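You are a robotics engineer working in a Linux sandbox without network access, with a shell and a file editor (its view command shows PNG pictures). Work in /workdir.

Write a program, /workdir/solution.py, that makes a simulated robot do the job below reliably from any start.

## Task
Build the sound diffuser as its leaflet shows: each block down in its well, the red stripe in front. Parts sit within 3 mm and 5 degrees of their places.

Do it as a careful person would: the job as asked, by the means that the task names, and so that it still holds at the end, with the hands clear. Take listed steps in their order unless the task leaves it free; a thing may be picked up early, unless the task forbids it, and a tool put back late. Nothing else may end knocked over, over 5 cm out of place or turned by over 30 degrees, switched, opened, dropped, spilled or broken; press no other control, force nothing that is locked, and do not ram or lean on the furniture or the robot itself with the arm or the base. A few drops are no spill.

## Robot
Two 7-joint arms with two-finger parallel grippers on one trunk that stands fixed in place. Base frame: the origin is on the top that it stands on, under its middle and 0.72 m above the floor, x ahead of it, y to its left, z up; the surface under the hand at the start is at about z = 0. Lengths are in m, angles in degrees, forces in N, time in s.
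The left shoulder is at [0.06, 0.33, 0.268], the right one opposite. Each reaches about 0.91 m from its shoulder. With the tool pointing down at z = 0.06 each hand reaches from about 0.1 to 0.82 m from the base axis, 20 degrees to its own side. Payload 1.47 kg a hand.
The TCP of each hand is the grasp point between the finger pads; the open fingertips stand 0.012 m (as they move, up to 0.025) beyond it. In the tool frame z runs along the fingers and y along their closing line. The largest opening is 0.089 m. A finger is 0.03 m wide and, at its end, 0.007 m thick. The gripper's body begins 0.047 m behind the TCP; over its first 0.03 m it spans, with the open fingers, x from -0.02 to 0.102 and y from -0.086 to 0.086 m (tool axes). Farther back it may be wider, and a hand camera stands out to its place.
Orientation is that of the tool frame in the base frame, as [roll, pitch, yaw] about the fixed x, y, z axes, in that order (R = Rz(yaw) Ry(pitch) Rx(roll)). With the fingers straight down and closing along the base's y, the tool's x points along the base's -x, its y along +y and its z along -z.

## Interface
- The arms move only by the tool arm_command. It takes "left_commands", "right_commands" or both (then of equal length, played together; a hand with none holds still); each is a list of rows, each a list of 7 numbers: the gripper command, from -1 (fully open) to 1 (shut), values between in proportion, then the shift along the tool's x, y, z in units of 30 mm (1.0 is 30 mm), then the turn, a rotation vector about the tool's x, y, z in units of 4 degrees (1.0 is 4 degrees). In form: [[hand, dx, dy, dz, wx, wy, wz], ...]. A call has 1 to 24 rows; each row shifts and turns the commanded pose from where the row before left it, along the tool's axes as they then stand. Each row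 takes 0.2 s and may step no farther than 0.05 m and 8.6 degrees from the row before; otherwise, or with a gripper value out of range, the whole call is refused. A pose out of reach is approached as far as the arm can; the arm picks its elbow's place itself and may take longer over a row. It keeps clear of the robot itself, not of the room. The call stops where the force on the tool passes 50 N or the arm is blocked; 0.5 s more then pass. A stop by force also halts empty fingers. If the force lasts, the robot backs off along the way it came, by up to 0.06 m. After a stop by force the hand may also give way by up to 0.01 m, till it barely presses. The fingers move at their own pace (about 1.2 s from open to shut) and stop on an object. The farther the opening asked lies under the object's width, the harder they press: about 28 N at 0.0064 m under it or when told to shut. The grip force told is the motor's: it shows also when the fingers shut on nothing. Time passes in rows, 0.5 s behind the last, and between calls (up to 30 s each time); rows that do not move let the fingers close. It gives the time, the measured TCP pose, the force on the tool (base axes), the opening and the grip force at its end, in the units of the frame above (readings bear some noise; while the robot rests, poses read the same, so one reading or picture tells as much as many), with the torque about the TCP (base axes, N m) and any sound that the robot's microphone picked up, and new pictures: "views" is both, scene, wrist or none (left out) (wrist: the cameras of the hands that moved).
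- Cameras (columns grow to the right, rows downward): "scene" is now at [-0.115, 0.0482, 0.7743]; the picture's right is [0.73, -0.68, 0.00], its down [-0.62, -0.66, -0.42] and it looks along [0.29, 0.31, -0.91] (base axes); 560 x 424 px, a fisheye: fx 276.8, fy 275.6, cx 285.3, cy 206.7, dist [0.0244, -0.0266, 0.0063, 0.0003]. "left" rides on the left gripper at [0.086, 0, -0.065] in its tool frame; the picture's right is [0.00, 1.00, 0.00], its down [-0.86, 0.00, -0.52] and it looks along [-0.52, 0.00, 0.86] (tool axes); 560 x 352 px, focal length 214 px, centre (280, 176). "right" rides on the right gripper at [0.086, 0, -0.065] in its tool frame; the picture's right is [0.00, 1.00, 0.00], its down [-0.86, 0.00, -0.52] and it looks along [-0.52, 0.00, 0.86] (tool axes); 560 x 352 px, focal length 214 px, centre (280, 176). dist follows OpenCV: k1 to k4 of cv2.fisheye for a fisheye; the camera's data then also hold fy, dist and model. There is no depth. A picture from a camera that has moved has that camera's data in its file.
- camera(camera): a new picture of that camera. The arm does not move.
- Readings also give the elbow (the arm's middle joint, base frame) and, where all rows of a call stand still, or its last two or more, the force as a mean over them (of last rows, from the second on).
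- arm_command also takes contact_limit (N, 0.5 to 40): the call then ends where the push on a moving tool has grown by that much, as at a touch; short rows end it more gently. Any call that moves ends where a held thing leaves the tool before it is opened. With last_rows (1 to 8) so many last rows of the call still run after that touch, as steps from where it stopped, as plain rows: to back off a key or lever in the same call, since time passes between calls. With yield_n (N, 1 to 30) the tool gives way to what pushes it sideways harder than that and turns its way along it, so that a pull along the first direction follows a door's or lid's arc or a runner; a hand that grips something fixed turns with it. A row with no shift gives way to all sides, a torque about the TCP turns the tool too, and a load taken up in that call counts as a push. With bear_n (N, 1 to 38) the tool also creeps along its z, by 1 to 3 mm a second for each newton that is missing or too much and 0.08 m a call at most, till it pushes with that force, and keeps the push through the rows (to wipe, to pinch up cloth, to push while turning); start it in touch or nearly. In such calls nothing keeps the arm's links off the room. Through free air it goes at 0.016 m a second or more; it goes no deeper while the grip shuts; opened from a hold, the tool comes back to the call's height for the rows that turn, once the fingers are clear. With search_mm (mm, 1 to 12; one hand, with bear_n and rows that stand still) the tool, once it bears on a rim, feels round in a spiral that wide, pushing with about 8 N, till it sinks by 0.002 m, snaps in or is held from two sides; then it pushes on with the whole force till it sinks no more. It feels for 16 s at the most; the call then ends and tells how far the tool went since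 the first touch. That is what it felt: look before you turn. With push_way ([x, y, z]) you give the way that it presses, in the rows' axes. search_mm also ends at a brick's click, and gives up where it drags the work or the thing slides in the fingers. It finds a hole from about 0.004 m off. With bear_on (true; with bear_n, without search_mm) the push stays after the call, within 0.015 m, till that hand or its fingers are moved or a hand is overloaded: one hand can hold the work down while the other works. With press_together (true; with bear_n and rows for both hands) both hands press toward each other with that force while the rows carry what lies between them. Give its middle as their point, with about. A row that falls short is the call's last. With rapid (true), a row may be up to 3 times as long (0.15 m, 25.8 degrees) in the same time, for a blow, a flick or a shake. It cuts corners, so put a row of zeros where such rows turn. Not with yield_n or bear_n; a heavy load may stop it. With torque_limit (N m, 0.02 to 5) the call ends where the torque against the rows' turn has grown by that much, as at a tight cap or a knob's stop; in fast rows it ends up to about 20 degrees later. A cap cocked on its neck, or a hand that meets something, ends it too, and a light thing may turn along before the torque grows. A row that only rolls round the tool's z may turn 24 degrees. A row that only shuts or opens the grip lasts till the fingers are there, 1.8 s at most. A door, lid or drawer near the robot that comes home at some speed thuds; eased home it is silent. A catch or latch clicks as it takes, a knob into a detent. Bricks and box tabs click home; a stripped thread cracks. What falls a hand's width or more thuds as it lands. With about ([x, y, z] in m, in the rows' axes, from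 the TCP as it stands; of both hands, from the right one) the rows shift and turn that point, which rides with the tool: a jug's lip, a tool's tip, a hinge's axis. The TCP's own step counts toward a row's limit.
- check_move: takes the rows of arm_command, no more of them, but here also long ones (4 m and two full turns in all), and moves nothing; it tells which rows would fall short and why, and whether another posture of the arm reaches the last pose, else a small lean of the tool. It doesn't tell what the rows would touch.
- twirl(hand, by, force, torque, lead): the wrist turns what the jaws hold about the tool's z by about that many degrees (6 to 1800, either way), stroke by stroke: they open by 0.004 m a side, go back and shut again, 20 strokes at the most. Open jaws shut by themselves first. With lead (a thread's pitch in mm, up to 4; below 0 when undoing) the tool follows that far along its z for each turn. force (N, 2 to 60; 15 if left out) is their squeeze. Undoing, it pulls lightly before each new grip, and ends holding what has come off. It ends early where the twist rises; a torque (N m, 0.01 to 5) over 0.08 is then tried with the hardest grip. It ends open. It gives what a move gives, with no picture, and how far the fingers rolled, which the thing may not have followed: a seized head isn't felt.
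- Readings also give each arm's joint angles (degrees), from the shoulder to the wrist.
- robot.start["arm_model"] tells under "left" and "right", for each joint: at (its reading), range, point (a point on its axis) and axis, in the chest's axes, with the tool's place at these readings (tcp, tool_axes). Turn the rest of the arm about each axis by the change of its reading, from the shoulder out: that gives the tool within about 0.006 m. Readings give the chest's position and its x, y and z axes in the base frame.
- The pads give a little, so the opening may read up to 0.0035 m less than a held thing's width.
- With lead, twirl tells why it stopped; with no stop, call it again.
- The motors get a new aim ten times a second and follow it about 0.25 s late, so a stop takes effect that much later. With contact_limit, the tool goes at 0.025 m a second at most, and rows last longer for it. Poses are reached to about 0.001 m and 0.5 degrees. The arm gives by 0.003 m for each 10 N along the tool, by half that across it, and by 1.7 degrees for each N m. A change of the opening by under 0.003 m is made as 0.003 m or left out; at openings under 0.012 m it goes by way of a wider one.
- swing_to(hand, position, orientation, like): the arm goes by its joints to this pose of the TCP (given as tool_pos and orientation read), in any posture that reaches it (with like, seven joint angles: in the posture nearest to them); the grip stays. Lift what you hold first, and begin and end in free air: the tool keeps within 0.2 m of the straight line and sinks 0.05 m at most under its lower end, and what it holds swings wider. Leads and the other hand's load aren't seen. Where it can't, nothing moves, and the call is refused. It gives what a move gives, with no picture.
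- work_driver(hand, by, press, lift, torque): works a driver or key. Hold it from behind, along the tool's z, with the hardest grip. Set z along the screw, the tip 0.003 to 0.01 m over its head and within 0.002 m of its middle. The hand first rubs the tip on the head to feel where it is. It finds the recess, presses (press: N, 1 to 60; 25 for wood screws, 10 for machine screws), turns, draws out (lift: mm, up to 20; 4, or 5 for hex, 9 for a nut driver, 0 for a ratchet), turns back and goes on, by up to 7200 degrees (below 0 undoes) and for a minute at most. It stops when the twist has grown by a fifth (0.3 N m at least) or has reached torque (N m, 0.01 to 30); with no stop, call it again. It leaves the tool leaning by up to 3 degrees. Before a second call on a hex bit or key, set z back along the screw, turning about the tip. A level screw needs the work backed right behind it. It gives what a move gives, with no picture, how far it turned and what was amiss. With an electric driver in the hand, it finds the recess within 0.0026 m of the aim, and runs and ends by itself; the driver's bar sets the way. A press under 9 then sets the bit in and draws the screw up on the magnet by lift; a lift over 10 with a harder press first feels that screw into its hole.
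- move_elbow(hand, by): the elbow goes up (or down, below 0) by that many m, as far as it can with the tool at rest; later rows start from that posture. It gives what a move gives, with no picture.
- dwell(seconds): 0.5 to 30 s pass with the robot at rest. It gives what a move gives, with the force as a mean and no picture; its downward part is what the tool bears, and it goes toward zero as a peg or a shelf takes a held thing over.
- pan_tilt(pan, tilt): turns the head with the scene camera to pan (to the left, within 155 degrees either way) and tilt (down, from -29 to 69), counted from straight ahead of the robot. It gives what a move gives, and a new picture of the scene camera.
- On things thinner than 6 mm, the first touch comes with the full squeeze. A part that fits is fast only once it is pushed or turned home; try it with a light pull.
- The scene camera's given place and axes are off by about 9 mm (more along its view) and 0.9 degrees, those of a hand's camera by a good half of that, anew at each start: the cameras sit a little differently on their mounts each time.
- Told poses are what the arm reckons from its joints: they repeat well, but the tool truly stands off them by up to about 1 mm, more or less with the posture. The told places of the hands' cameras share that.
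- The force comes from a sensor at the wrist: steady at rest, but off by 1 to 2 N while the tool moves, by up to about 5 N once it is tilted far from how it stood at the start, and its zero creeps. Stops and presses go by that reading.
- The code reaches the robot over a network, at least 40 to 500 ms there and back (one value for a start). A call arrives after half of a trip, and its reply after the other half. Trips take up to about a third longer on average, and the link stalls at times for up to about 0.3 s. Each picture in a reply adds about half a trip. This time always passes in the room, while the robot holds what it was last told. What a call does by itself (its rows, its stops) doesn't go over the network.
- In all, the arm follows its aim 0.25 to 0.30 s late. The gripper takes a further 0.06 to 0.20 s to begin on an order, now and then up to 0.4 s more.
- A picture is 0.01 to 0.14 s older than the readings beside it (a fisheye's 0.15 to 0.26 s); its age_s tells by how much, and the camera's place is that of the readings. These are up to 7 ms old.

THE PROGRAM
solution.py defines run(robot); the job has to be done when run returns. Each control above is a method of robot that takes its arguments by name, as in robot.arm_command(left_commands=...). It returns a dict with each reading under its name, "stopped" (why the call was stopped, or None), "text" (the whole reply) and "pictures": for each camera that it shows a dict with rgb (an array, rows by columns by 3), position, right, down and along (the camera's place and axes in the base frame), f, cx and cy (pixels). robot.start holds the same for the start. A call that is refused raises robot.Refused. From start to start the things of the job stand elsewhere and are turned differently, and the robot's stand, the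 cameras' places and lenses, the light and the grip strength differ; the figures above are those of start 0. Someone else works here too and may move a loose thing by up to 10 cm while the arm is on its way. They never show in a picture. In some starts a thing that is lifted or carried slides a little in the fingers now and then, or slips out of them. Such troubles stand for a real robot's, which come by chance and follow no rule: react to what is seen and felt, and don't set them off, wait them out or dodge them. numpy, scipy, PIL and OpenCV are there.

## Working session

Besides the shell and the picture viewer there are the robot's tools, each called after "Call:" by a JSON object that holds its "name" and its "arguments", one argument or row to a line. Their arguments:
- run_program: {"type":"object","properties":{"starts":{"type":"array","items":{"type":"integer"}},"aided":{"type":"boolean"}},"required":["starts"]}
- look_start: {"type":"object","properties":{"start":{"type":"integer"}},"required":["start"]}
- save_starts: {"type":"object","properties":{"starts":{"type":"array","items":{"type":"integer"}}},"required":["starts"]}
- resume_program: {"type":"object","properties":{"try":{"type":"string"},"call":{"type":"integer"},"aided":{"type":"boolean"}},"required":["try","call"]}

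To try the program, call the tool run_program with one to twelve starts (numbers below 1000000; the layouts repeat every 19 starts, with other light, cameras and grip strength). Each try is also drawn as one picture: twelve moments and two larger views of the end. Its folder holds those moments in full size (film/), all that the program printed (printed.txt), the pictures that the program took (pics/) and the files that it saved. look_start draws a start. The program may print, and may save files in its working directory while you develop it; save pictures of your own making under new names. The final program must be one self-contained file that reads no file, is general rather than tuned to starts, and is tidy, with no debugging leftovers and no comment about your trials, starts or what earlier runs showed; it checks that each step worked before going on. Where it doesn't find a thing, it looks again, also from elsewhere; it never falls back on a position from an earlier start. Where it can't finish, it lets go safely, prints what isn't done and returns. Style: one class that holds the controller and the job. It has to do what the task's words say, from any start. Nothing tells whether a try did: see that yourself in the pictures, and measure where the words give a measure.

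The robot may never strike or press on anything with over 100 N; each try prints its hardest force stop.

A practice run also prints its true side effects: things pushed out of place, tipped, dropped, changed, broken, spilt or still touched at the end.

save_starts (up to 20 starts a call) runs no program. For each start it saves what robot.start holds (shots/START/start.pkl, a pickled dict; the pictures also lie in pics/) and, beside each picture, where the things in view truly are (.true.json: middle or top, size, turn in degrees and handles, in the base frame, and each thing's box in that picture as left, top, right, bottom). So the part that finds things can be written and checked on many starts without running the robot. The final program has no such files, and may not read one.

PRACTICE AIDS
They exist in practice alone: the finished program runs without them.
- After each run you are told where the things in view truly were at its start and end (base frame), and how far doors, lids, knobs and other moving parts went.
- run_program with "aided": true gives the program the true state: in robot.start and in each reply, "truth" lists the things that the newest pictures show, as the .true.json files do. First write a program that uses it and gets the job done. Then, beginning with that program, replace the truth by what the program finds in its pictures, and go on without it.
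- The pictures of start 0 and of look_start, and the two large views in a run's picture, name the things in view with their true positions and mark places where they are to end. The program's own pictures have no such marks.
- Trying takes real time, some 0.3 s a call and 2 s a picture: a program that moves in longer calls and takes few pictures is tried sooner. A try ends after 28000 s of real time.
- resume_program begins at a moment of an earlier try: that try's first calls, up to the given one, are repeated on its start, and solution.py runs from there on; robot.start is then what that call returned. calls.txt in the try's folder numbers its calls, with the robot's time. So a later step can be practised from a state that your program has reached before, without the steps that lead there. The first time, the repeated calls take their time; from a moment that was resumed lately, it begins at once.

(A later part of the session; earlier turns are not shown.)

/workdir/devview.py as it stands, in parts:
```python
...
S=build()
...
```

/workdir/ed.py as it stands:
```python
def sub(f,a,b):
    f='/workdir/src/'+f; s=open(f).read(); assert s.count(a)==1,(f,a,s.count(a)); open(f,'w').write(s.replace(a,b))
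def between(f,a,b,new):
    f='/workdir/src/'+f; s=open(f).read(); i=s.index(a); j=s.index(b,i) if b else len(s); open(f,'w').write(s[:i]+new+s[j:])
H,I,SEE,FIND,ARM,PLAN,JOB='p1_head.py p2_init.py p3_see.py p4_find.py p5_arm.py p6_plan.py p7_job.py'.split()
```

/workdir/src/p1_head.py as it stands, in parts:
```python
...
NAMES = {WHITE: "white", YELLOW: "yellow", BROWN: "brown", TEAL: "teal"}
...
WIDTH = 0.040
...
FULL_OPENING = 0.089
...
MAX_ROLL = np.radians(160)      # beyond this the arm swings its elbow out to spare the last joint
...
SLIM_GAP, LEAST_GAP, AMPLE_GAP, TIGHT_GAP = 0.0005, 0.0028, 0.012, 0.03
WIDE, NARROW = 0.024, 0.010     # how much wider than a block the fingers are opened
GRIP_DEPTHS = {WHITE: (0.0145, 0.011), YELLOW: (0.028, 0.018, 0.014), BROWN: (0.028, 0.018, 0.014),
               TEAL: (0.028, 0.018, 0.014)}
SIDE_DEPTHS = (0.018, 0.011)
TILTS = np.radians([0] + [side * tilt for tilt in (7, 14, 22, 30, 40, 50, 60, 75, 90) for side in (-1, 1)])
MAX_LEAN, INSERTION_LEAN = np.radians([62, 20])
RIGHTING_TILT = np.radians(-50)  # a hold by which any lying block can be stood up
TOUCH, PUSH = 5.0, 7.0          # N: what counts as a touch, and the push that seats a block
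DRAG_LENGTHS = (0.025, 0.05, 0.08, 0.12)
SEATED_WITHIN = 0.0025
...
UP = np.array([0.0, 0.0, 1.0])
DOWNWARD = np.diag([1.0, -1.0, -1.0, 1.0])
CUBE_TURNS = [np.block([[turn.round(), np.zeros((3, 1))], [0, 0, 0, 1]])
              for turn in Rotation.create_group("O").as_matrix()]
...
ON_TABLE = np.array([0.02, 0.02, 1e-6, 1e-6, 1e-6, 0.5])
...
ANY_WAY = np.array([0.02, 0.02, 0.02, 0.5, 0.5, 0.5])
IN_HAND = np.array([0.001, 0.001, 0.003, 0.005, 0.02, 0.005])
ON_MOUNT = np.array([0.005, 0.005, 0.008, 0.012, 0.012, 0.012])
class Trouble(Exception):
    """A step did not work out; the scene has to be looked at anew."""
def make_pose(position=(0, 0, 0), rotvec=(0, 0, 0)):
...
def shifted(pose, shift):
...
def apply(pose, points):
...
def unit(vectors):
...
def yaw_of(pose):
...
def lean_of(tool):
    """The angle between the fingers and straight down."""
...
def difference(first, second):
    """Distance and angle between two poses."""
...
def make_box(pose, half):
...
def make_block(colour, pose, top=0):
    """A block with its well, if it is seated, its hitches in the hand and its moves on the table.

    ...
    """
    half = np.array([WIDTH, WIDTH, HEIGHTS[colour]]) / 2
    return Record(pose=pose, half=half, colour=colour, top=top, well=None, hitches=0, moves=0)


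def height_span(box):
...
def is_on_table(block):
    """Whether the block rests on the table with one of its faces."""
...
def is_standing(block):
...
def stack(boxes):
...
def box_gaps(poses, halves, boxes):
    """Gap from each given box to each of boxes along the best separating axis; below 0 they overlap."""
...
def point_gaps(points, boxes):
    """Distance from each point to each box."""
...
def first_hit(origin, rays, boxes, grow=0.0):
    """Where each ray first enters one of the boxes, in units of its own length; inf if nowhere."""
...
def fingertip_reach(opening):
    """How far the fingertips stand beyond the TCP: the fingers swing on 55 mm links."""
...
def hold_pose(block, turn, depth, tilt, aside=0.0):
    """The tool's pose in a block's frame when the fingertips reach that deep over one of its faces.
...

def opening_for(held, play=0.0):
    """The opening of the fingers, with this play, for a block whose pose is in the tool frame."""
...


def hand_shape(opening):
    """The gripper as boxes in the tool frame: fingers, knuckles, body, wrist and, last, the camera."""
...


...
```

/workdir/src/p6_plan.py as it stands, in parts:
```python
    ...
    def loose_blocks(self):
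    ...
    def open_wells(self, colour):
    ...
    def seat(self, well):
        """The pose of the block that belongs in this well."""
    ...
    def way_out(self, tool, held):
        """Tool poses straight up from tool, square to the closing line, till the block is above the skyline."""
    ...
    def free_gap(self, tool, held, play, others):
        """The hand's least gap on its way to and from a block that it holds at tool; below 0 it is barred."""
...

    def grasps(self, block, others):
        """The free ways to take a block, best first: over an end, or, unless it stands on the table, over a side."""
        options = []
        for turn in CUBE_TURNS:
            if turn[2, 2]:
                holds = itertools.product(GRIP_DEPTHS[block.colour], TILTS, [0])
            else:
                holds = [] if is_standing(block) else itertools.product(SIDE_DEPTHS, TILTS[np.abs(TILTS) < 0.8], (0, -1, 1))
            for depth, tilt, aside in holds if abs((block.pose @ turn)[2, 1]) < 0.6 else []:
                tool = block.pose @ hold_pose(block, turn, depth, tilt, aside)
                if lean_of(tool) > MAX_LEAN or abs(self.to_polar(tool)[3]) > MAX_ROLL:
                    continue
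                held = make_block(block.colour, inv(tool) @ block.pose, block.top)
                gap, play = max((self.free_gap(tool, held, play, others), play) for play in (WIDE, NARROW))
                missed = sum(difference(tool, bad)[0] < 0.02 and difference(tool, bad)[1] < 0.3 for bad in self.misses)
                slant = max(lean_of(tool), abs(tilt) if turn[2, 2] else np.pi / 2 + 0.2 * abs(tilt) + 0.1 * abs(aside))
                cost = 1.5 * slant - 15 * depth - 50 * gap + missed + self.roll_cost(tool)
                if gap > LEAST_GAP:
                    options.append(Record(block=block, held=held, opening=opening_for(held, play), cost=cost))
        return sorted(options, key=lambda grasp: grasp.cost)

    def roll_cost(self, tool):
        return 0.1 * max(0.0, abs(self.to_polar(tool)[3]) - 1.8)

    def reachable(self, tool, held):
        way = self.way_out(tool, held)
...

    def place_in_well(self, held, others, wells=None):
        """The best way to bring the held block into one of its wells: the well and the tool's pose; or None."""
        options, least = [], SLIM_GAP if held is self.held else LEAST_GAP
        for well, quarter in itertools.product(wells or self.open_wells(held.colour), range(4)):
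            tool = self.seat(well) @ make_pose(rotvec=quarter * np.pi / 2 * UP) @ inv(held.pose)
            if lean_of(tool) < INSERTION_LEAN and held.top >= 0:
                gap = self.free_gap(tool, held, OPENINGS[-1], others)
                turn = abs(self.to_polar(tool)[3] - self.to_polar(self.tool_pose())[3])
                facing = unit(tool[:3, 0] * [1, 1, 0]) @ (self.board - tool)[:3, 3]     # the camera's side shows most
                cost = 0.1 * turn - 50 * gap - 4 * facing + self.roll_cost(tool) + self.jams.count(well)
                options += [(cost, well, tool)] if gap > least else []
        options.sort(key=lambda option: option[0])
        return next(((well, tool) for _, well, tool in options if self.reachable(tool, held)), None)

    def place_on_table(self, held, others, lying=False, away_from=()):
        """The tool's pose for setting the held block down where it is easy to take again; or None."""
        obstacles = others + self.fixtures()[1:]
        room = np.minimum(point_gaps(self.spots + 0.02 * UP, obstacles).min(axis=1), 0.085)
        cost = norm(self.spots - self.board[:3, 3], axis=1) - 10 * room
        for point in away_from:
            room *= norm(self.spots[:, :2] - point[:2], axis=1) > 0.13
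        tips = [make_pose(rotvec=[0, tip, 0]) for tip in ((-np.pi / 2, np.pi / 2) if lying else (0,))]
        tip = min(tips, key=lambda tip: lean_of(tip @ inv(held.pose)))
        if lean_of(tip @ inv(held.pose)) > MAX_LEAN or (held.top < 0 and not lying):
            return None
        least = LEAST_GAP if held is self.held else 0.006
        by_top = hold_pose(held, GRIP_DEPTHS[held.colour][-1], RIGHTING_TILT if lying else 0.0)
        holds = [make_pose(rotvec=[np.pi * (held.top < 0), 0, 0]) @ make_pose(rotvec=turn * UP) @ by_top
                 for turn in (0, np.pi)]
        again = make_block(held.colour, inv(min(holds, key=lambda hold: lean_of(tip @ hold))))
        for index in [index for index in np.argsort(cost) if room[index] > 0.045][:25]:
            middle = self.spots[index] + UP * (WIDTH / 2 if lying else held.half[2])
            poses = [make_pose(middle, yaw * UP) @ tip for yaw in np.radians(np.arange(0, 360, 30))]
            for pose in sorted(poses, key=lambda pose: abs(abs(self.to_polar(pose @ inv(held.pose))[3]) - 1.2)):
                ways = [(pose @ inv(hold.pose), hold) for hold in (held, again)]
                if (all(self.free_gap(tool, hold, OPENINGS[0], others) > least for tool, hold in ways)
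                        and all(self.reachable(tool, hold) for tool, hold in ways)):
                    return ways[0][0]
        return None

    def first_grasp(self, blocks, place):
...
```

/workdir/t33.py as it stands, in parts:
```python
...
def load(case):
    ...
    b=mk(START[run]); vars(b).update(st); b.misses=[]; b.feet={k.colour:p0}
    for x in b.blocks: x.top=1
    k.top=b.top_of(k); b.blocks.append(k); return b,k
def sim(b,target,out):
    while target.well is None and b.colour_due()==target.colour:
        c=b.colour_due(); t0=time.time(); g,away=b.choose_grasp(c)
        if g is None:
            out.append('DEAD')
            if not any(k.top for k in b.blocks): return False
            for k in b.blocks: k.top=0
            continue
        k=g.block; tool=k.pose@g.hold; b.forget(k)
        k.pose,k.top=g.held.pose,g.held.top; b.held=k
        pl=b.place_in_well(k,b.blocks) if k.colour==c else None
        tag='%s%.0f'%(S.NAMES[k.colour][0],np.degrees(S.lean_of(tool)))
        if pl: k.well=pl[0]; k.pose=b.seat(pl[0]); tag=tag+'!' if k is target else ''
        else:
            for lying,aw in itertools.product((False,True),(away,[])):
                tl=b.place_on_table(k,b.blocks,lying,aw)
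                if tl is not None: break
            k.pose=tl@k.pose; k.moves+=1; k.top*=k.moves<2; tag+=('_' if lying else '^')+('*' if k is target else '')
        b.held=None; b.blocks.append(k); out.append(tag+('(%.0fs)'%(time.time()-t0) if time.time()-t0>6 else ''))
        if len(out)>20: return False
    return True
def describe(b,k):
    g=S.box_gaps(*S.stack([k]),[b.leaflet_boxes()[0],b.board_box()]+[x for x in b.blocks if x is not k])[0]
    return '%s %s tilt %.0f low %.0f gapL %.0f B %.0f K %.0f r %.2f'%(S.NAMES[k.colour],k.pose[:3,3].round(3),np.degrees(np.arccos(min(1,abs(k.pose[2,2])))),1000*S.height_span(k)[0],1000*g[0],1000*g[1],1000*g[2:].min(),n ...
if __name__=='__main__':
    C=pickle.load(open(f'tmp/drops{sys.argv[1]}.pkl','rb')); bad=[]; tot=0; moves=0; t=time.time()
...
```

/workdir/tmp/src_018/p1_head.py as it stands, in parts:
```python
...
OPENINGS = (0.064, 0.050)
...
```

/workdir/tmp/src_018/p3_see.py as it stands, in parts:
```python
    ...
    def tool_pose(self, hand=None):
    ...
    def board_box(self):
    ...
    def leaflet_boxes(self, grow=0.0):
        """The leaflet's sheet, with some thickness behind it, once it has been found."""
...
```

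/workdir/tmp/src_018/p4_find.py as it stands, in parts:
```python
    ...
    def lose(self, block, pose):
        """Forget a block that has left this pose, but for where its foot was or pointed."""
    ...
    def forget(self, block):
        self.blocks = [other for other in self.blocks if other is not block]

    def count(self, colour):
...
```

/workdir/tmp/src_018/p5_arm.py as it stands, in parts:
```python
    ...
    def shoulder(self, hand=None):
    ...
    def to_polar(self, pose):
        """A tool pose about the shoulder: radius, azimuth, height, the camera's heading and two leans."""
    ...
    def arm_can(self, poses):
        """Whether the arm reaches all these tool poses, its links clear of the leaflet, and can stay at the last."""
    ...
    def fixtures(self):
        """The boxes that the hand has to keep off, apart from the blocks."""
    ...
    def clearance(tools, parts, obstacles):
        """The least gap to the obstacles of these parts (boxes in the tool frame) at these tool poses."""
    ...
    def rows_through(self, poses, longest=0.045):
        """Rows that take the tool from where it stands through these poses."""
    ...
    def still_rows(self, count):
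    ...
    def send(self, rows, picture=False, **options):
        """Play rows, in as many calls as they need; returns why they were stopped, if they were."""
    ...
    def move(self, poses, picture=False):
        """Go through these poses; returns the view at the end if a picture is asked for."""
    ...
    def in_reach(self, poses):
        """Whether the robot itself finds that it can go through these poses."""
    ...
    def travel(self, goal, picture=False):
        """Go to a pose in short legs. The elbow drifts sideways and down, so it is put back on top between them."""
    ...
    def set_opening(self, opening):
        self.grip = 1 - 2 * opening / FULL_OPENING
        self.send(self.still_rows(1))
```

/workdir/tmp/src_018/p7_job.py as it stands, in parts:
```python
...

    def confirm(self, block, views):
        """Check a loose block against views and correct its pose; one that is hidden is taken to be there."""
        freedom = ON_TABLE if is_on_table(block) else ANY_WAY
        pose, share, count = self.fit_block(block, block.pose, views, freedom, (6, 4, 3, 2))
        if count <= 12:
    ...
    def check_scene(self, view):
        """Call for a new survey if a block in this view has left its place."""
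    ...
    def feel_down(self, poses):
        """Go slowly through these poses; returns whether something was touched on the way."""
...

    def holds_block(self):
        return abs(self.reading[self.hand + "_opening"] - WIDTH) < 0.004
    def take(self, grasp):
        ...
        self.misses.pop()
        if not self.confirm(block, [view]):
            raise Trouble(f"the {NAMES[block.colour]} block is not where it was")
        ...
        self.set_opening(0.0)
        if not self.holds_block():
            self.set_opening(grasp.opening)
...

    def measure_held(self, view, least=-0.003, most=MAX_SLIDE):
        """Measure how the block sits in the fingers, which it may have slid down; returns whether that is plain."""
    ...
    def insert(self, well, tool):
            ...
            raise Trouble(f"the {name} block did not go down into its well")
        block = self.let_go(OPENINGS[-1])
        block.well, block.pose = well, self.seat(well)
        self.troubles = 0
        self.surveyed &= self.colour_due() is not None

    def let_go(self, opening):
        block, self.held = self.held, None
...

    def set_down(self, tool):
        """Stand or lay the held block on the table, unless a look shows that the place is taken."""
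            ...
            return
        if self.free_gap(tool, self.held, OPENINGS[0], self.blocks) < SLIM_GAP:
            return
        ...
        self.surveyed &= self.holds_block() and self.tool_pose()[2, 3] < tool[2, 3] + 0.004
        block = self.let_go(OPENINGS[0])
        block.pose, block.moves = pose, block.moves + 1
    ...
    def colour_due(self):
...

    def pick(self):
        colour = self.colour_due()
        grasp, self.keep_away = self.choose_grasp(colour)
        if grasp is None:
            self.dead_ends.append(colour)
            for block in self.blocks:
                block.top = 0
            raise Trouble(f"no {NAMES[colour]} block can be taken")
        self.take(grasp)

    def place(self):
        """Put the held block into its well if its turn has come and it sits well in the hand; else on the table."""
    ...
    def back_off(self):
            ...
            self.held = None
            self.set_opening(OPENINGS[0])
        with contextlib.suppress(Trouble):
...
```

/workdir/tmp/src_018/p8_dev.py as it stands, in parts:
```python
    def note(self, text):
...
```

```bash
cd /workdir; cat > e2.py <<'E'
from ed import *
sub(PLAN,'''                    options.append(Record(block=block, held=held, opening=opening_for(held, play), cost=cost))
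''','''                    options.append(Record(block=block, held=held, play=play, cost=cost, kind=(*turn[2], depth, tilt, aside)))
''')
between(PLAN,'    def place_in_well(',None,'''    def place_in_well(self, held, others, wells=None):
        """The best way to bring the held block into one of its wells: the well and the tool's pose; or None."""
        options, least = [], SLIM_GAP if held is self.held else LEAST_GAP
        for well, turn in itertools.product(wells or self.open_wells(held.colour), upright_turns(held)):
            tool = self.seat(well) @ turn @ inv(held.pose)
            if lean_of(tool) < INSERTION_LEAN:
                gap = self.free_gap(tool, held, NARROW, others)
                roll = abs(self.to_polar(tool)[3] - self.to_polar(self.tool_pose())[3])
                facing = unit(tool[:3, 0] * [1, 1, 0]) @ (self.board - tool)[:3, 3]     # the camera's side shows most
                cost = 0.1 * roll - 50 * gap - 4 * facing + self.roll_cost(tool) + self.jams.count(well)
                options += [(cost, well, tool)] if gap > least else []
        options.sort(key=lambda option: option[0])
        return next(((well, tool) for _, well, tool in options if self.reachable(tool, held)), None)

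    def place_on_table(self, held, others, lying=False, away_from=()):
        """The tool's pose for setting the held block down where it is easy to take again; or None."""
        room = np.minimum(point_gaps(self.spots + 0.02 * UP, others + self.fixtures()[1:]).min(axis=1), 0.085)
        cost = norm(self.spots - self.board[:3, 3], axis=1) - 10 * room
        for point in away_from:
            room *= norm(self.spots[:, :2] - point[:2], axis=1) > 0.13
        tips = [turn for turn in CUBE_TURNS if not turn[2, 2]] if lying else upright_turns(held)
        tip = min(tips, key=lambda tip: lean_of(tip @ inv(held.pose)))
        if lean_of(tip @ inv(held.pose)) > MAX_LEAN:
            return None
        least = LEAST_GAP if held is self.held else 0.006
        by_top = [hold_pose(held, turn, GRIP_DEPTHS[held.colour][-1], RIGHTING_TILT * lying) for turn in upright_turns(held)]
        again = make_block(held.colour, inv(min(by_top, key=lambda hold: lean_of(tip @ hold))))
        for index in [index for index in np.argsort(cost) if room[index] > 0.045][:25]:
            middle = self.spots[index] + UP * (WIDTH / 2 if lying else held.half[2])
            poses = [make_pose(middle, yaw * UP) @ tip for yaw in np.radians(np.arange(0, 360, 30))]
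            for pose in sorted(poses, key=lambda pose: abs(abs(self.to_polar(pose @ inv(held.pose))[3]) - 1.2)):
                ways = [(pose @ inv(hold.pose), hold) for hold in (held, again)]
                if (all(self.free_gap(tool, hold, WIDE, others) > least for tool, hold in ways)
                        and all(self.reachable(tool, hold) for tool, hold in ways)):
                    return ways[0][0]
        return None

    def others(self, block):
        return [other for other in self.blocks if other is not block]

    def plan_grasp(self, blocks, goal, away_from=()):
        """The best grasp of one of these blocks by which it can go into a "well" or be left "standing" or "lying"."""
        for block in blocks:
            others, tried = self.others(block), set()
            for grasp in self.grasps(block, others):
                if grasp.kind not in tried and self.reachable(block.pose @ inv(grasp.held.pose), grasp.held):
                    place = (self.place_in_well(grasp.held, others) if goal == "well"
                             else self.place_on_table(grasp.held, others, goal == "lying", away_from))
                    if place is not None:
                        return functools.partial(self.take, grasp, list(away_from))
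                    tried.add(grasp.kind)
        return None

    def press_pose(self, block, shift, others):
        """A pose of the shut fingers on top of a block from which they can follow this shift; or None."""
        top = block.pose[:3, 3] + UP * (1 - first_hit(block.pose[:3, 3] + UP, -UP[None], [block])[0])
        azimuth, parts = self.to_polar(block.pose)[1], hand_shape(0.0)
        for lean, heading in itertools.product((0, -0.4, 0.4, -0.8, 0.8), np.radians([0, 45, -45, 90, -90, 135, -135])):
            tool = (make_pose(top, azimuth * UP) @ make_pose(rotvec=[0, lean, 0]) @ make_pose(rotvec=heading * UP)
                    @ DOWNWARD @ make_pose([0, 0, -fingertip_reach(0.0)]))
            tool = shifted(tool, UP * (top[2] - height_span(make_box(tool @ parts[0].pose, parts[0].half))[0]))
            way = self.way_out(tool, None)[::-1] + [shifted(tool, share * shift) for share in np.linspace(0, 1, 7)]
            way += self.way_out(way[-1], None)
            if self.clearance(way, parts, others + self.fixtures()) > LEAST_GAP and self.arm_can(way[::3] + [tool]):
                return tool
        return None

    def plan_drag(self, blocks):
        """The shortest pull on the top of one of these blocks that brings it to where it can be gripped."""
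        for length, block in itertools.product(DRAG_LENGTHS, blocks):
            others, options = self.others(block), []
            level = block.pose[:3, np.argmin(np.abs(block.pose[2, :3]))]
            astray = norm(self.spots - block.pose[:3, 3], axis=1).min()
            for bearing in np.arctan2(level[1], level[0]) + np.radians(np.arange(0, 360, 22.5)):
                shift = apply(make_pose(rotvec=bearing * UP), [length, 0, 0])
                way = [make_box(shifted(block.pose, share * shift), block.half) for share in np.linspace(0, 1, 9)]
                gaps = box_gaps(*stack(way), others + self.leaflet_boxes() + [self.board_box()])
                on_table = norm(self.spots - way[-1].pose[:3, 3], axis=1).min() < max(astray, 0.07)
                if on_table and np.all(gaps > np.clip(gaps[0], -0.003, 0) - 0.0015):
                    options.append((np.minimum(gaps[-1], 0.03).sum(), shift))
            for _, shift in sorted(options, key=lambda option: -option[0]):
                tool = self.press_pose(block, shift, others)
                moved = make_block(block.colour, shifted(block.pose, 0.8 * shift))
                if tool is not None and any(self.reachable(moved.pose @ inv(grasp.held.pose), grasp.held)
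                                            for grasp in self.grasps(moved, others)[::3]):
                    return functools.partial(self.drag, block, tool, shift)
        return None

    def plan_step(self, colour):
        """The next thing to do toward seating this colour, as a function to call; None if there is nothing."""
        def distance(block, points):
            return min(norm(block.pose[:2, 3] - point[:2]) for point in points)

        def fresh(blocks, most_moves):
            return [block for block in blocks if block.moves < most_moves]

        loose = sorted(self.loose_blocks(), key=lambda block: distance(block, [self.shoulder()]))
        own = [block for block in loose if block.colour == colour]
        if not own:
            return None
        places = [block.pose[:3, 3] for block in own] + [self.seat(well)[:3, 3] for well in self.open_wells(colour)]
        cramped = [block for block in own if distance(block, [self.shoulder()]) < 0.2]
        awkward = [block for block in loose if block.colour == colour or not is_on_table(block)]
        fallen = [block for block in awkward if not is_standing(block)]
        near = sorted((block for block in loose if block.colour != colour and distance(block, places) < 0.14),
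                      key=lambda block: distance(block, places[:len(own)]))
        return (self.plan_grasp(cramped, "well")                    # these are easier while the wells are empty
                or self.plan_grasp(fresh(cramped, 3), "standing")
                or self.plan_grasp(own, "well")
                or self.plan_grasp(fresh(fallen, 9), "standing")
                or self.plan_grasp(fresh(awkward, 3), "standing")
                or self.plan_grasp(fresh(fallen, 1), "lying")
                or self.plan_drag(fresh(fallen, 2))
                or self.plan_grasp(fresh(near, 2), "standing", places)
                or self.plan_grasp(fresh(awkward, 3), "lying")
                or self.plan_drag(fresh(awkward, 5))
                or self.plan_grasp(fresh(near, 2), "lying", places)
                or self.plan_grasp(fresh(near, 4), "standing", places))
''')
sub(H,'''def opening_for(''','''def upright_turns(block):
    """The turns that leave a block upright, on its own foot if it is known which end that is."""
    return [turn for turn in CUBE_TURNS if turn[2, 2] and turn[2, 2] * block.top >= 0]


def opening_for(''')
between(JOB,'    def holds_block(','    def measure_held(','''    def holds(self, held):
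        return abs(self.reading[self.hand + "_opening"] - opening_for(held)) < 0.004

    def approach(self, block, tool):
        """Go above the tool's pose at a block and look; returns that pose as corrected, if the plan still holds."""
        hold = inv(block.pose) @ tool
        self.misses.append(tool)
        view = self.travel(self.way_out(tool, None)[-1], picture=True)
        self.misses.pop()
        if not self.confirm(block, [view], SEEN_BEFORE):
            self.lose(block, block.pose)
            raise Trouble(f"the {NAMES[block.colour]} block is not where it was")
        self.check_scene(view)
        distance, angle = difference(tool, block.pose @ hold)
        self.note(f"approach {NAMES[block.colour]} at {block.pose[:3,3].round(4)} moved {1000*distance:.1f} lean {np.degrees(lean_of(tool)):.0f} heading {np.degrees(self.to_polar(tool)[3]):.0f}")  # DEV
        return block.pose @ hold if self.surveyed and distance < 0.004 and angle < 0.12 else None

    def take(self, grasp, keep_away):
        """Look at a block from above, grip it and lift it; leave off if the look calls for a new plan."""
        block, self.keep_away = grasp.block, keep_away
        self.grip = grip_for(opening_for(grasp.held, grasp.play))
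        tool = self.approach(block, block.pose @ inv(grasp.held.pose))
        if tool is None:
            return
        self.note(f"take {np.round(grasp.kind, 3)} {grasp.play} cost {grasp.cost:.2f}")  # DEV
        way = [self.way_out(tool, None)[-1], tool]
        self.misses.append(tool)
        if not self.in_reach(way):
            self.note("not in reach")  # DEV
            return
        if self.feel_down(way) or difference(self.tool_pose(), tool)[0] > 0.003:
            raise Trouble("the hand did not get down to the block")
        self.set_opening(0.0)
        if not self.holds(grasp.held):
            self.set_opening(opening_for(grasp.held, grasp.play))
            raise Trouble("the fingers did not close on the block")
        self.misses.pop()
        self.forget(block)
        self.held, block.pose, block.well = block, inv(self.tool_pose()) @ block.pose, None
        self.move(self.way_out(self.tool_pose(), self.held)[-1:])

    def drag(self, block, tool, shift):
        """Press lightly on a block with the shut fingers and pull it along, as long as they stay on it."""
        self.set_opening(0.0)
        tool = self.approach(block, tool)
        if tool is None:
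            return
        self.surveyed, self.troubles = False, self.troubles + 1
        self.feel_down([self.way_out(tool, None)[-1], shifted(tool, -0.004 * UP)])
        start, pieces = self.tool_pose(), int(np.ceil(norm(shift) / 0.025))
        press = {"bear_n": TOUCH, "push_way": (-UP @ start[:3, :3]).tolist()}
        self.send(self.still_rows(4), **press)
        for _ in range(pieces):
            force = self.reading[self.hand + "_contact_force"]
            self.note(f"drag {shift.round(3)} at {(self.tool_pose() - tool)[:3, 3].round(4)} F {force}")  # DEV
            if abs(self.tool_pose()[2, 3] - tool[2, 3]) > 0.02 or norm(force[:2]) > 2 * TOUCH:
                break
            self.send(self.rows_through([shifted(self.tool_pose(), shift / pieces)], 0.006), **press)
        block.pose, block.moves = shifted(block.pose, (self.tool_pose() - start)[:3, 3] * [1, 1, 0]), block.moves + 1
        self.move(self.way_out(self.tool_pose(), None)[-1:])

''')
s=open('src/'+JOB).read()
s=s.replace('self.holds_block()','self.holds(self.held)')
open('src/'+JOB,'w').write(s)
sub(JOB,'''        block = self.let_go(OPENINGS[-1])
        block.well, block.pose = well, self.seat(well)
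''','''        block = self.let_go(NARROW)
        block.well, block.pose, block.top = well, self.seat(well), 1
''')
between(JOB,'    def let_go(','    def set_down(','''    def let_go(self, play):
        block, self.held = self.held, None
        opening, block.pose, block.hitches = opening_for(block, play), self.tool_pose() @ block.pose, 0
        self.blocks.append(block)
        self.set_opening(opening)
        return block

''')
sub(JOB,'self.free_gap(tool, self.held, OPENINGS[0], self.blocks)','self.free_gap(tool, self.held, WIDE, self.blocks)')
sub(JOB,'block = self.let_go(OPENINGS[0])','block = self.let_go(WIDE)')
sub(JOB,'        self.let_go(OPENINGS[0])','        self.let_go(WIDE)')
sub(JOB,'self.set_opening(OPENINGS[0])','self.set_opening(WIDTH + WIDE)')
between(JOB,'    def pick(','    def place(','''    def pick(self):
        colour = self.colour_due()
        step = self.plan_step(colour)
        if step is None:
            self.dead_ends.append(colour)
            for block in self.blocks:
                block.top = 0
            raise Trouble(f"no {NAMES[colour]} block can be taken")
        step()

''')
sub(JOB,'''    def confirm(self, block, views):
        """Check a loose block against views and correct its pose; one that is hidden is taken to be there."""
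        freedom = ON_TABLE if is_on_table(block) else ANY_WAY
''','''    def confirm(self, block, views):
        """Check a loose block against views and correct its pose; one that is hidden is taken to be there."""
        freedom = ON_TABLE if is_on_table(block) else ANY_WAY if len(views) > 1 else SEEN_BEFORE
''')
sub(JOB,'self.confirm(block, [view], SEEN_BEFORE)','self.confirm(block, [view])')
sub(H,'''IN_HAND = ''','''SEEN_BEFORE = np.array([0.002, 0.002, 0.001, 0.03, 0.03, 0.03])
IN_HAND = ''')
sub(ARM,'        self.grip = 1 - 2 * opening / FULL_OPENING','        self.grip = grip_for(opening)')
sub(H,'''def hand_shape(''','''def grip_for(opening):
    return 1 - 2 * opening / FULL_OPENING


def hand_shape(''')
sub(FIND,'''        self.blocks = [other for other in self.blocks if other is not block]''','''        self.blocks = self.others(block)''')
E
python3 e2.py
python3 - <<'E'
s=open('/workdir/t33.py').read()
i=s.index('def sim('); j=s.index('def describe')
s=s[:i]+'''def sim(b,target,out):
    while (target is None and b.colour_due()) or (target is not None and target.well is None and b.colour_due()<=target.colour):
        c=b.colour_due(); t0=time.time(); step=b.plan_step(c); slow='(%.0fs)'%(time.time()-t0) if time.time()-t0>6 else ''
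        if len(out)>24: return False
        if step is None:
            out.append('DEAD'+slow)
            if not any(k.top for k in b.blocks): return False
            for k in b.blocks: k.top=0
            continue
        if step.func.__name__=='drag':
            k,tool,shift=step.args; k.pose=S.shifted(k.pose,shift); k.moves+=1; out.append('drag%.0f/%.0f'%(1000*np.linalg.norm(shift),np.degrees(S.lean_of(tool)))+slow); continue
        g,away=step.args
        k=g.block; tool=k.pose@np.linalg.inv(g.held.pose); b.forget(k); k.well=None
        k.pose=g.held.pose; b.held=k
        pl=b.place_in_well(k,b.blocks) if k.colour==c else None
        tag='%s%.0f%s'%(S.NAMES[k.colour][0],np.degrees(S.lean_of(tool)),'' if g.kind[2] else 'E' if g.kind[1] else 'S')
        if pl: k.well=pl[0]; k.pose=b.seat(pl[0]); tag=tag+'!' if k is target else ''
        else:
            for lying,aw in itertools.product((False,True),(away,[])):
                tl=b.place_on_table(k,b.blocks,lying,aw)
                if tl is not None: break
            k.pose=tl@k.pose; k.moves+=1; k.top*=k.moves<2; tag+=('_' if lying else '^')+('*' if k is target else '')
        b.held=None; b.blocks.append(k); out.append(tag+slow)
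    return True
'''+s[j:]
open('/workdir/t33.py','w').write(s)
E
export OMP_NUM_THREADS=1 OPENBLAS_NUM_THREADS=1
(timeout 550 python3 t33.py 3 odd 7 30 32 63 75 94 109 174 177 215 235 237 260 266 376 445 458 490 553 > o1.txt 2>&1 & sleep 2; timeout 550 python3 t33.py 1 flat 21 33 34 35 50 59 64 70 92 109 116 143 158 161 169 176 179 > o2.txt 2>&1; wait; cat o1.txt o2.txt)
```

```text
7 start4 yellow [0.35  0.3   0.026] tilt 89 low 6 gapL -0 B -0 K 56 r 0.29 y1E_* y50^* y0!
30 start7 white [ 0.402 -0.294  0.052] tilt 90 low 26 gapL 98 B -12 K 29 r 0.34 w16E_* w40^* w0!
32 start7 brown [ 0.384 -0.38   0.076] tilt 90 low 56 gapL 110 B 18 K -0 r 0.33 b0E_* b40^* b0!
63 start11 yellow [0.473 0.38  0.066] tilt 90 low 38 gapL 120 B -0 K -0 r 0.42 y7E_* y50^* y0!
75 start10 white [0.558 0.434 0.054] tilt 90 low 26 gapL 184 B -12 K 36 r 0.51 w37E_* w40^* w0!
94 start7 white [ 0.346 -0.485  0.045] tilt 56 low 13 gapL 143 B -4 K -1 r 0.33 w42E_* w40^* w0!
109 start10 white [0.499 0.34  0.051] tilt 90 low 26 gapL 134 B -12 K 39 r 0.44 w43E_* w40^* w0!
174 start11 brown [0.36  0.479 0.027] tilt 90 low -0 gapL -0 B -0 K 19 r 0.33 drag25/0 drag25/0 t0^ b16E_* b40^* b0!
177 start7 brown [ 0.304 -0.309  0.076] tilt 90 low 56 gapL 192 B 18 K -0 r 0.24 b0E_* b40^* b0!
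215 start11 yellow [0.463 0.291 0.063] tilt 55 low 26 gapL 106 B -12 K -2 r 0.40 y25S^* y0!
235 start4 brown [0.361 0.498 0.032] tilt 68 low -0 gapL -0 B -0 K 46 r 0.34 b22E_* b40^* b0!
237 start11 yellow [0.513 0.359 0.053] tilt 90 low 26 gapL 160 B -12 K 1 r 0.45 y0^ y0^ y0^ y35E_* y30^* y0!
260 start11 yellow [0.478 0.386 0.052] tilt 90 low 26 gapL 124 B -12 K 1 r 0.42 y0^ y0^ y0^ y1E_* drag25/0(15s) y40_*(15s) y50^* y0!
266 start11 white [0.564 0.381 0.05 ] tilt 24 low 26 gapL 208 B -12 K 1 r 0.51 y0^ y0^ y0^ DEAD DEAD
376 start11 teal [0.357 0.361 0.041] tilt 72 low -0 gapL -0 B -0 K 10 r 0.30 DEAD(6s) DEAD(6s)
445 start4 yellow [0.484 0.405 0.055] tilt 80 low 26 gapL 123 B -12 K 4 r 0.43 y24S^* y0!
458 start7 brown [ 0.291 -0.435  0.075] tilt 77 low 46 gapL 196 B 8 K -1 r 0.25 b58E_* b30^* b0!
490 start11 yellow [0.508 0.392 0.053] tilt 81 low 26 gapL 144 B -12 K 8 r 0.45 y0^ y0^ y0^ y12S_* y30^* y0!
553 start4 teal [0.414 0.4   0.076] tilt 90 low 56 gapL 55 B 18 K -0 r 0.36 drag25/0 t15_* t40^* t0!
bad 2 of 19 all 571 [266, 376] moves 71 242s
21 start7 white [ 0.297 -0.495  0.02 ] tilt 90 low 0 gapL 195 B 9 K 2 r 0.29 drag80/0(7s) drag25/0 y0^ y0^(6s) w40_*(8s) w40^* w0!
33 start10 white [0.902 0.361 0.015] tilt 0 low 0 gapL 534 B 288 K 251 r 0.84 drag25/46 w40^* w0!
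34 start7 white [ 0.38  -0.488  0.02 ] tilt 90 low 0 gapL 112 B 3 K 16 r 0.36 b0^ drag25/0 drag25/0 y0^(9s) t0^(9s) y0^(10s) b0^(10s) b0^(10s) w30_*(11s) w40^* w0!
35 start7 teal [ 0.108 -0.313  0.02 ] tilt 90 low 0 gapL 367 B 72 K 88 r 0.05 DEAD(9s) DEAD(10s)
50 start11 yellow [0.615 0.435 0.02 ] tilt 90 low 0 gapL 266 B 5 K 20 r 0.56 y0E_* y50^* y0!
59 start11 brown [0.359 0.4   0.02 ] tilt 90 low -0 gapL 8 B 2 K 16 r 0.31 DEAD(8s) DEAD(8s)
64 start10 white [0.587 0.496 0.02 ] tilt 90 low -0 gapL 222 B 9 K 11 r 0.55 w22E_* w40^* w0!
70 start7 teal [ 0.351 -0.23   0.02 ] tilt 90 low -0 gapL 125 B 0 K 14 r 0.31 drag25/0 t30^* t0!
92 start7 yellow [ 0.365 -0.233  0.02 ] tilt 90 low -0 gapL 134 B 3 K 1 r 0.32 drag25/0 drag25/0 t0^ t0^(6s) y40^* y0!
109 start11 teal [0.416 0.232 0.02 ] tilt 90 low -0 gapL 32 B 8 K 23 r 0.37 drag25/0 t30^* t0!
116 start4 yellow [0.601 0.33  0.02 ] tilt 90 low -0 gapL 245 B 6 K 26 r 0.54 y7E_* y50^* y0!
143 start4 brown [0.425 0.508 0.02 ] tilt 90 low -0 gapL 57 B 3 K 17 r 0.41 b22E_* b40^* b0!
158 start7 yellow [ 0.205 -0.363  0.026] tilt 0 low -0 gapL 294 B 5 K 27 r 0.15 drag80/23 y22^* y7!
161 start7 yellow [ 0.366 -0.233  0.02 ] tilt 90 low -0 gapL 132 B 5 K 19 r 0.32 y0E_* y40^* y7!
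169 start4 teal [0.402 0.249 0.02 ] tilt 90 low -0 gapL 20 B 3 K 17 r 0.35 drag25/0 drag25/0 t30^* t0!
176 start7 yellow [ 0.108 -0.215  0.02 ] tilt 90 low -0 gapL 388 B 88 K 90 r 0.12 y30E_*(6s) y40^* y7!
179 start10 white [0.804 0.678 0.02 ] tilt 90 low -0 gapL 447 B 224 K 229 r 0.82 drag25/46(19s) drag25/23(10s) w40_*(10s) w40^*(8s) w0!
bad 2 of 17 all 196 [35, 59] moves 67 320s
```

```bash
cd /workdir; cat > e3.py <<'E'
from ed import *
between(PLAN,'    def grasps(','    def roll_cost(','''    def grasps(self, block, others):
        """The free ways to take a block, best first: over an end, or, unless it stands on the table, any way."""
        options = []
        for turn in CUBE_TURNS:
            over_end = turn[2, 2] != 0
            if abs((block.pose @ turn)[2, 1]) > 0.6 or (is_standing(block) and not over_end):
                continue
            holds = itertools.product(GRIP_DEPTHS[block.colour] if over_end else SIDE_DEPTHS,
                                      TILTS if over_end else TILTS[np.abs(TILTS) < 0.8],
                                      [0] if over_end and is_on_table(block) else [0, -1, 1])
            for depth, tilt, aside in holds:
                tool = block.pose @ hold_pose(block, turn, depth, tilt, aside)
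                if lean_of(tool) > MAX_LEAN or abs(self.to_polar(tool)[3]) > MAX_ROLL:
                    continue
                held = make_block(block.colour, inv(tool) @ block.pose, block.top)
                gap, play = max((self.free_gap(tool, held, play, others), play) for play in (WIDE, NARROW))
                if gap > LEAST_GAP:
                    slant = max(lean_of(tool), abs(tilt) if over_end else np.pi / 2 + 0.2 * lean_of(tool))
                    cost = 1.5 * slant - 15 * depth + 0.2 * abs(aside) - 50 * gap + self.pose_cost(tool)
                    options.append(Record(block=block, held=held, play=play, cost=cost,
                                          kind=(*turn[2], depth, tilt, aside)))
        return sorted(options, key=lambda grasp: grasp.cost)

''')
between(PLAN,'    def roll_cost(','    def reachable(','''    def pose_cost(self, tool):
        """What speaks against a tool pose: a wrist rolled far, and failures near it."""
        missed = sum(distance < 0.02 and angle < 0.3 for distance, angle in (difference(tool, bad) for bad in self.misses))
        return missed + 0.1 * max(0.0, abs(self.to_polar(tool)[3]) - 1.8)

''')
sub(PLAN,'4 * facing + self.roll_cost(tool)','4 * facing + self.pose_cost(tool)')
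sub(PLAN,'''            for bearing in np.arctan2(level[1], level[0]) + np.radians(np.arange(0, 360, 22.5)):
''','''            bearings = [[np.arctan2(level[1], level[0])], [yaw_of(self.board)]] + np.radians(np.arange(0, 360, 45))
            for bearing in bearings.ravel():
''')
sub(PLAN,'np.all(gaps > np.clip(gaps[0], -0.003, 0) - 0.0015)','np.all(gaps > np.clip(gaps[0], -0.002, 0) - 0.003)')
sub(PLAN,'''        for length, block in itertools.product(DRAG_LENGTHS, blocks):
''','''        for length, block in itertools.product(DRAG_LENGTHS, [block for block in blocks if block.drags < most_drags]):
''')
sub(PLAN,'def plan_drag(self, blocks):','def plan_drag(self, blocks, most_drags):')
between(PLAN,'        return (self.plan_grasp(cramped, "well")',None,'''        return (self.plan_grasp(cramped, "well")                    # these are easier while the wells are empty
                or self.plan_grasp(fresh(cramped, 3), "standing")
                or self.plan_grasp(own, "well")
                or self.plan_grasp(fresh(fallen, 9), "standing")
                or self.plan_grasp(fresh(fallen, 1), "lying")
                or self.plan_drag(fresh(fallen, 1), 2)
                or self.plan_grasp(fresh(awkward, 2), "standing")
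                or self.plan_grasp(fresh(near, 2), "standing", places)
                or self.plan_grasp(fresh(awkward, 4), "lying")
                or self.plan_drag(awkward, 4)
                or self.plan_grasp(fresh(near, 2), "lying", places)
                or self.plan_grasp(fresh(near, 4), "standing", places))
''')
sub(JOB,'''        block.pose, block.moves = shifted(block.pose, (self.tool_pose() - start)[:3, 3] * [1, 1, 0]), block.moves + 1''','''        block.pose, block.drags = shifted(block.pose, (self.tool_pose() - start)[:3, 3] * [1, 1, 0]), block.drags + 1''')
sub(H,'hitches=0, moves=0)','hitches=0, moves=0, drags=0)')
sub(H,'its hitches in the hand and its moves on the table.','and counts of its hitches in the hand, set-downs and drags.')
sub(H,'DRAG_LENGTHS = (0.025, 0.05, 0.08, 0.12)','DRAG_LENGTHS = (0.025, 0.05, 0.08, 0.12, 0.16)')
E
python3 e3.py
sed -i 's/k.pose=S.shifted(k.pose,shift); k.moves+=1/k.pose=S.shifted(k.pose,shift); k.drags+=1/; s/    for x in b.blocks: x.top=1/    for x in b.blocks: x.top=1; x.drags=0\n    k.drags=0/' t33.py
export OMP_NUM_THREADS=1 OPENBLAS_NUM_THREADS=1
(timeout 550 python3 t33.py 3 odd 94 174 237 260 266 376 490 553 > o1.txt 2>&1 & sleep 2; timeout 550 python3 t33.py 1 flat 21 34 35 59  92  169  179 > o2.txt 2>&1; wait; cat o1.txt o2.txt)
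```

```text
94 start7 white [ 0.346 -0.485  0.045] tilt 56 low 13 gapL 143 B -4 K -1 r 0.33 w42E_* w40^* w0!
174 start11 brown [0.36  0.479 0.027] tilt 90 low -0 gapL -0 B -0 K 19 r 0.33 drag25/0 b16E_* b40^* b0!
237 start11 yellow [0.513 0.359 0.053] tilt 90 low 26 gapL 160 B -12 K 1 r 0.45 y35E_* y50^* y0!
260 start11 yellow [0.478 0.386 0.052] tilt 90 low 26 gapL 124 B -12 K 1 r 0.42 y1E_* y50^* y0!
266 start11 white [0.564 0.381 0.05 ] tilt 24 low 26 gapL 208 B -12 K 1 r 0.51 w24^* w0!
376 start11 teal [0.357 0.361 0.041] tilt 72 low -0 gapL -0 B -0 K 10 r 0.30 DEAD(17s) DEAD(17s)
490 start11 yellow [0.508 0.392 0.053] tilt 81 low 26 gapL 144 B -12 K 8 r 0.45 y12S_* y50^* y0!
553 start4 teal [0.414 0.4   0.076] tilt 90 low 56 gapL 55 B 18 K -0 r 0.36 t0_* t40^* t0!
bad 1 of 8 all 571 [376] moves 23 104s
21 start7 white [ 0.297 -0.495  0.02 ] tilt 90 low 0 gapL 195 B 9 K 2 r 0.29 drag80/0(7s) w7S_* w40^* w0!
34 start7 white [ 0.38  -0.488  0.02 ] tilt 90 low 0 gapL 112 B 3 K 16 r 0.36 b0^ drag25/0 drag25/0(35s) y0^(60s) t0^(90s) w30_*(8s) w40^* w0!
35 start7 teal [ 0.108 -0.313  0.02 ] tilt 90 low 0 gapL 367 B 72 K 88 r 0.05 DEAD(11s) DEAD(11s)
59 start11 brown [0.359 0.4   0.02 ] tilt 90 low -0 gapL 8 B 2 K 16 r 0.31 drag50/0 b0E_* b40^* b0!
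92 start7 yellow [ 0.365 -0.233  0.02 ] tilt 90 low -0 gapL 134 B 3 K 1 r 0.32 drag25/0 y30_* y40^* y7!
169 start4 teal [0.402 0.249 0.02 ] tilt 90 low -0 gapL 20 B 3 K 17 r 0.35 drag25/0 t15_* t40^* t0!
179 start10 white [0.804 0.678 0.02 ] tilt 90 low -0 gapL 447 B 224 K 229 r 0.82 drag25/46(14s) w40_*(7s) w40^* w0!
bad 1 of 7 all 196 [35] moves 30 315s
```

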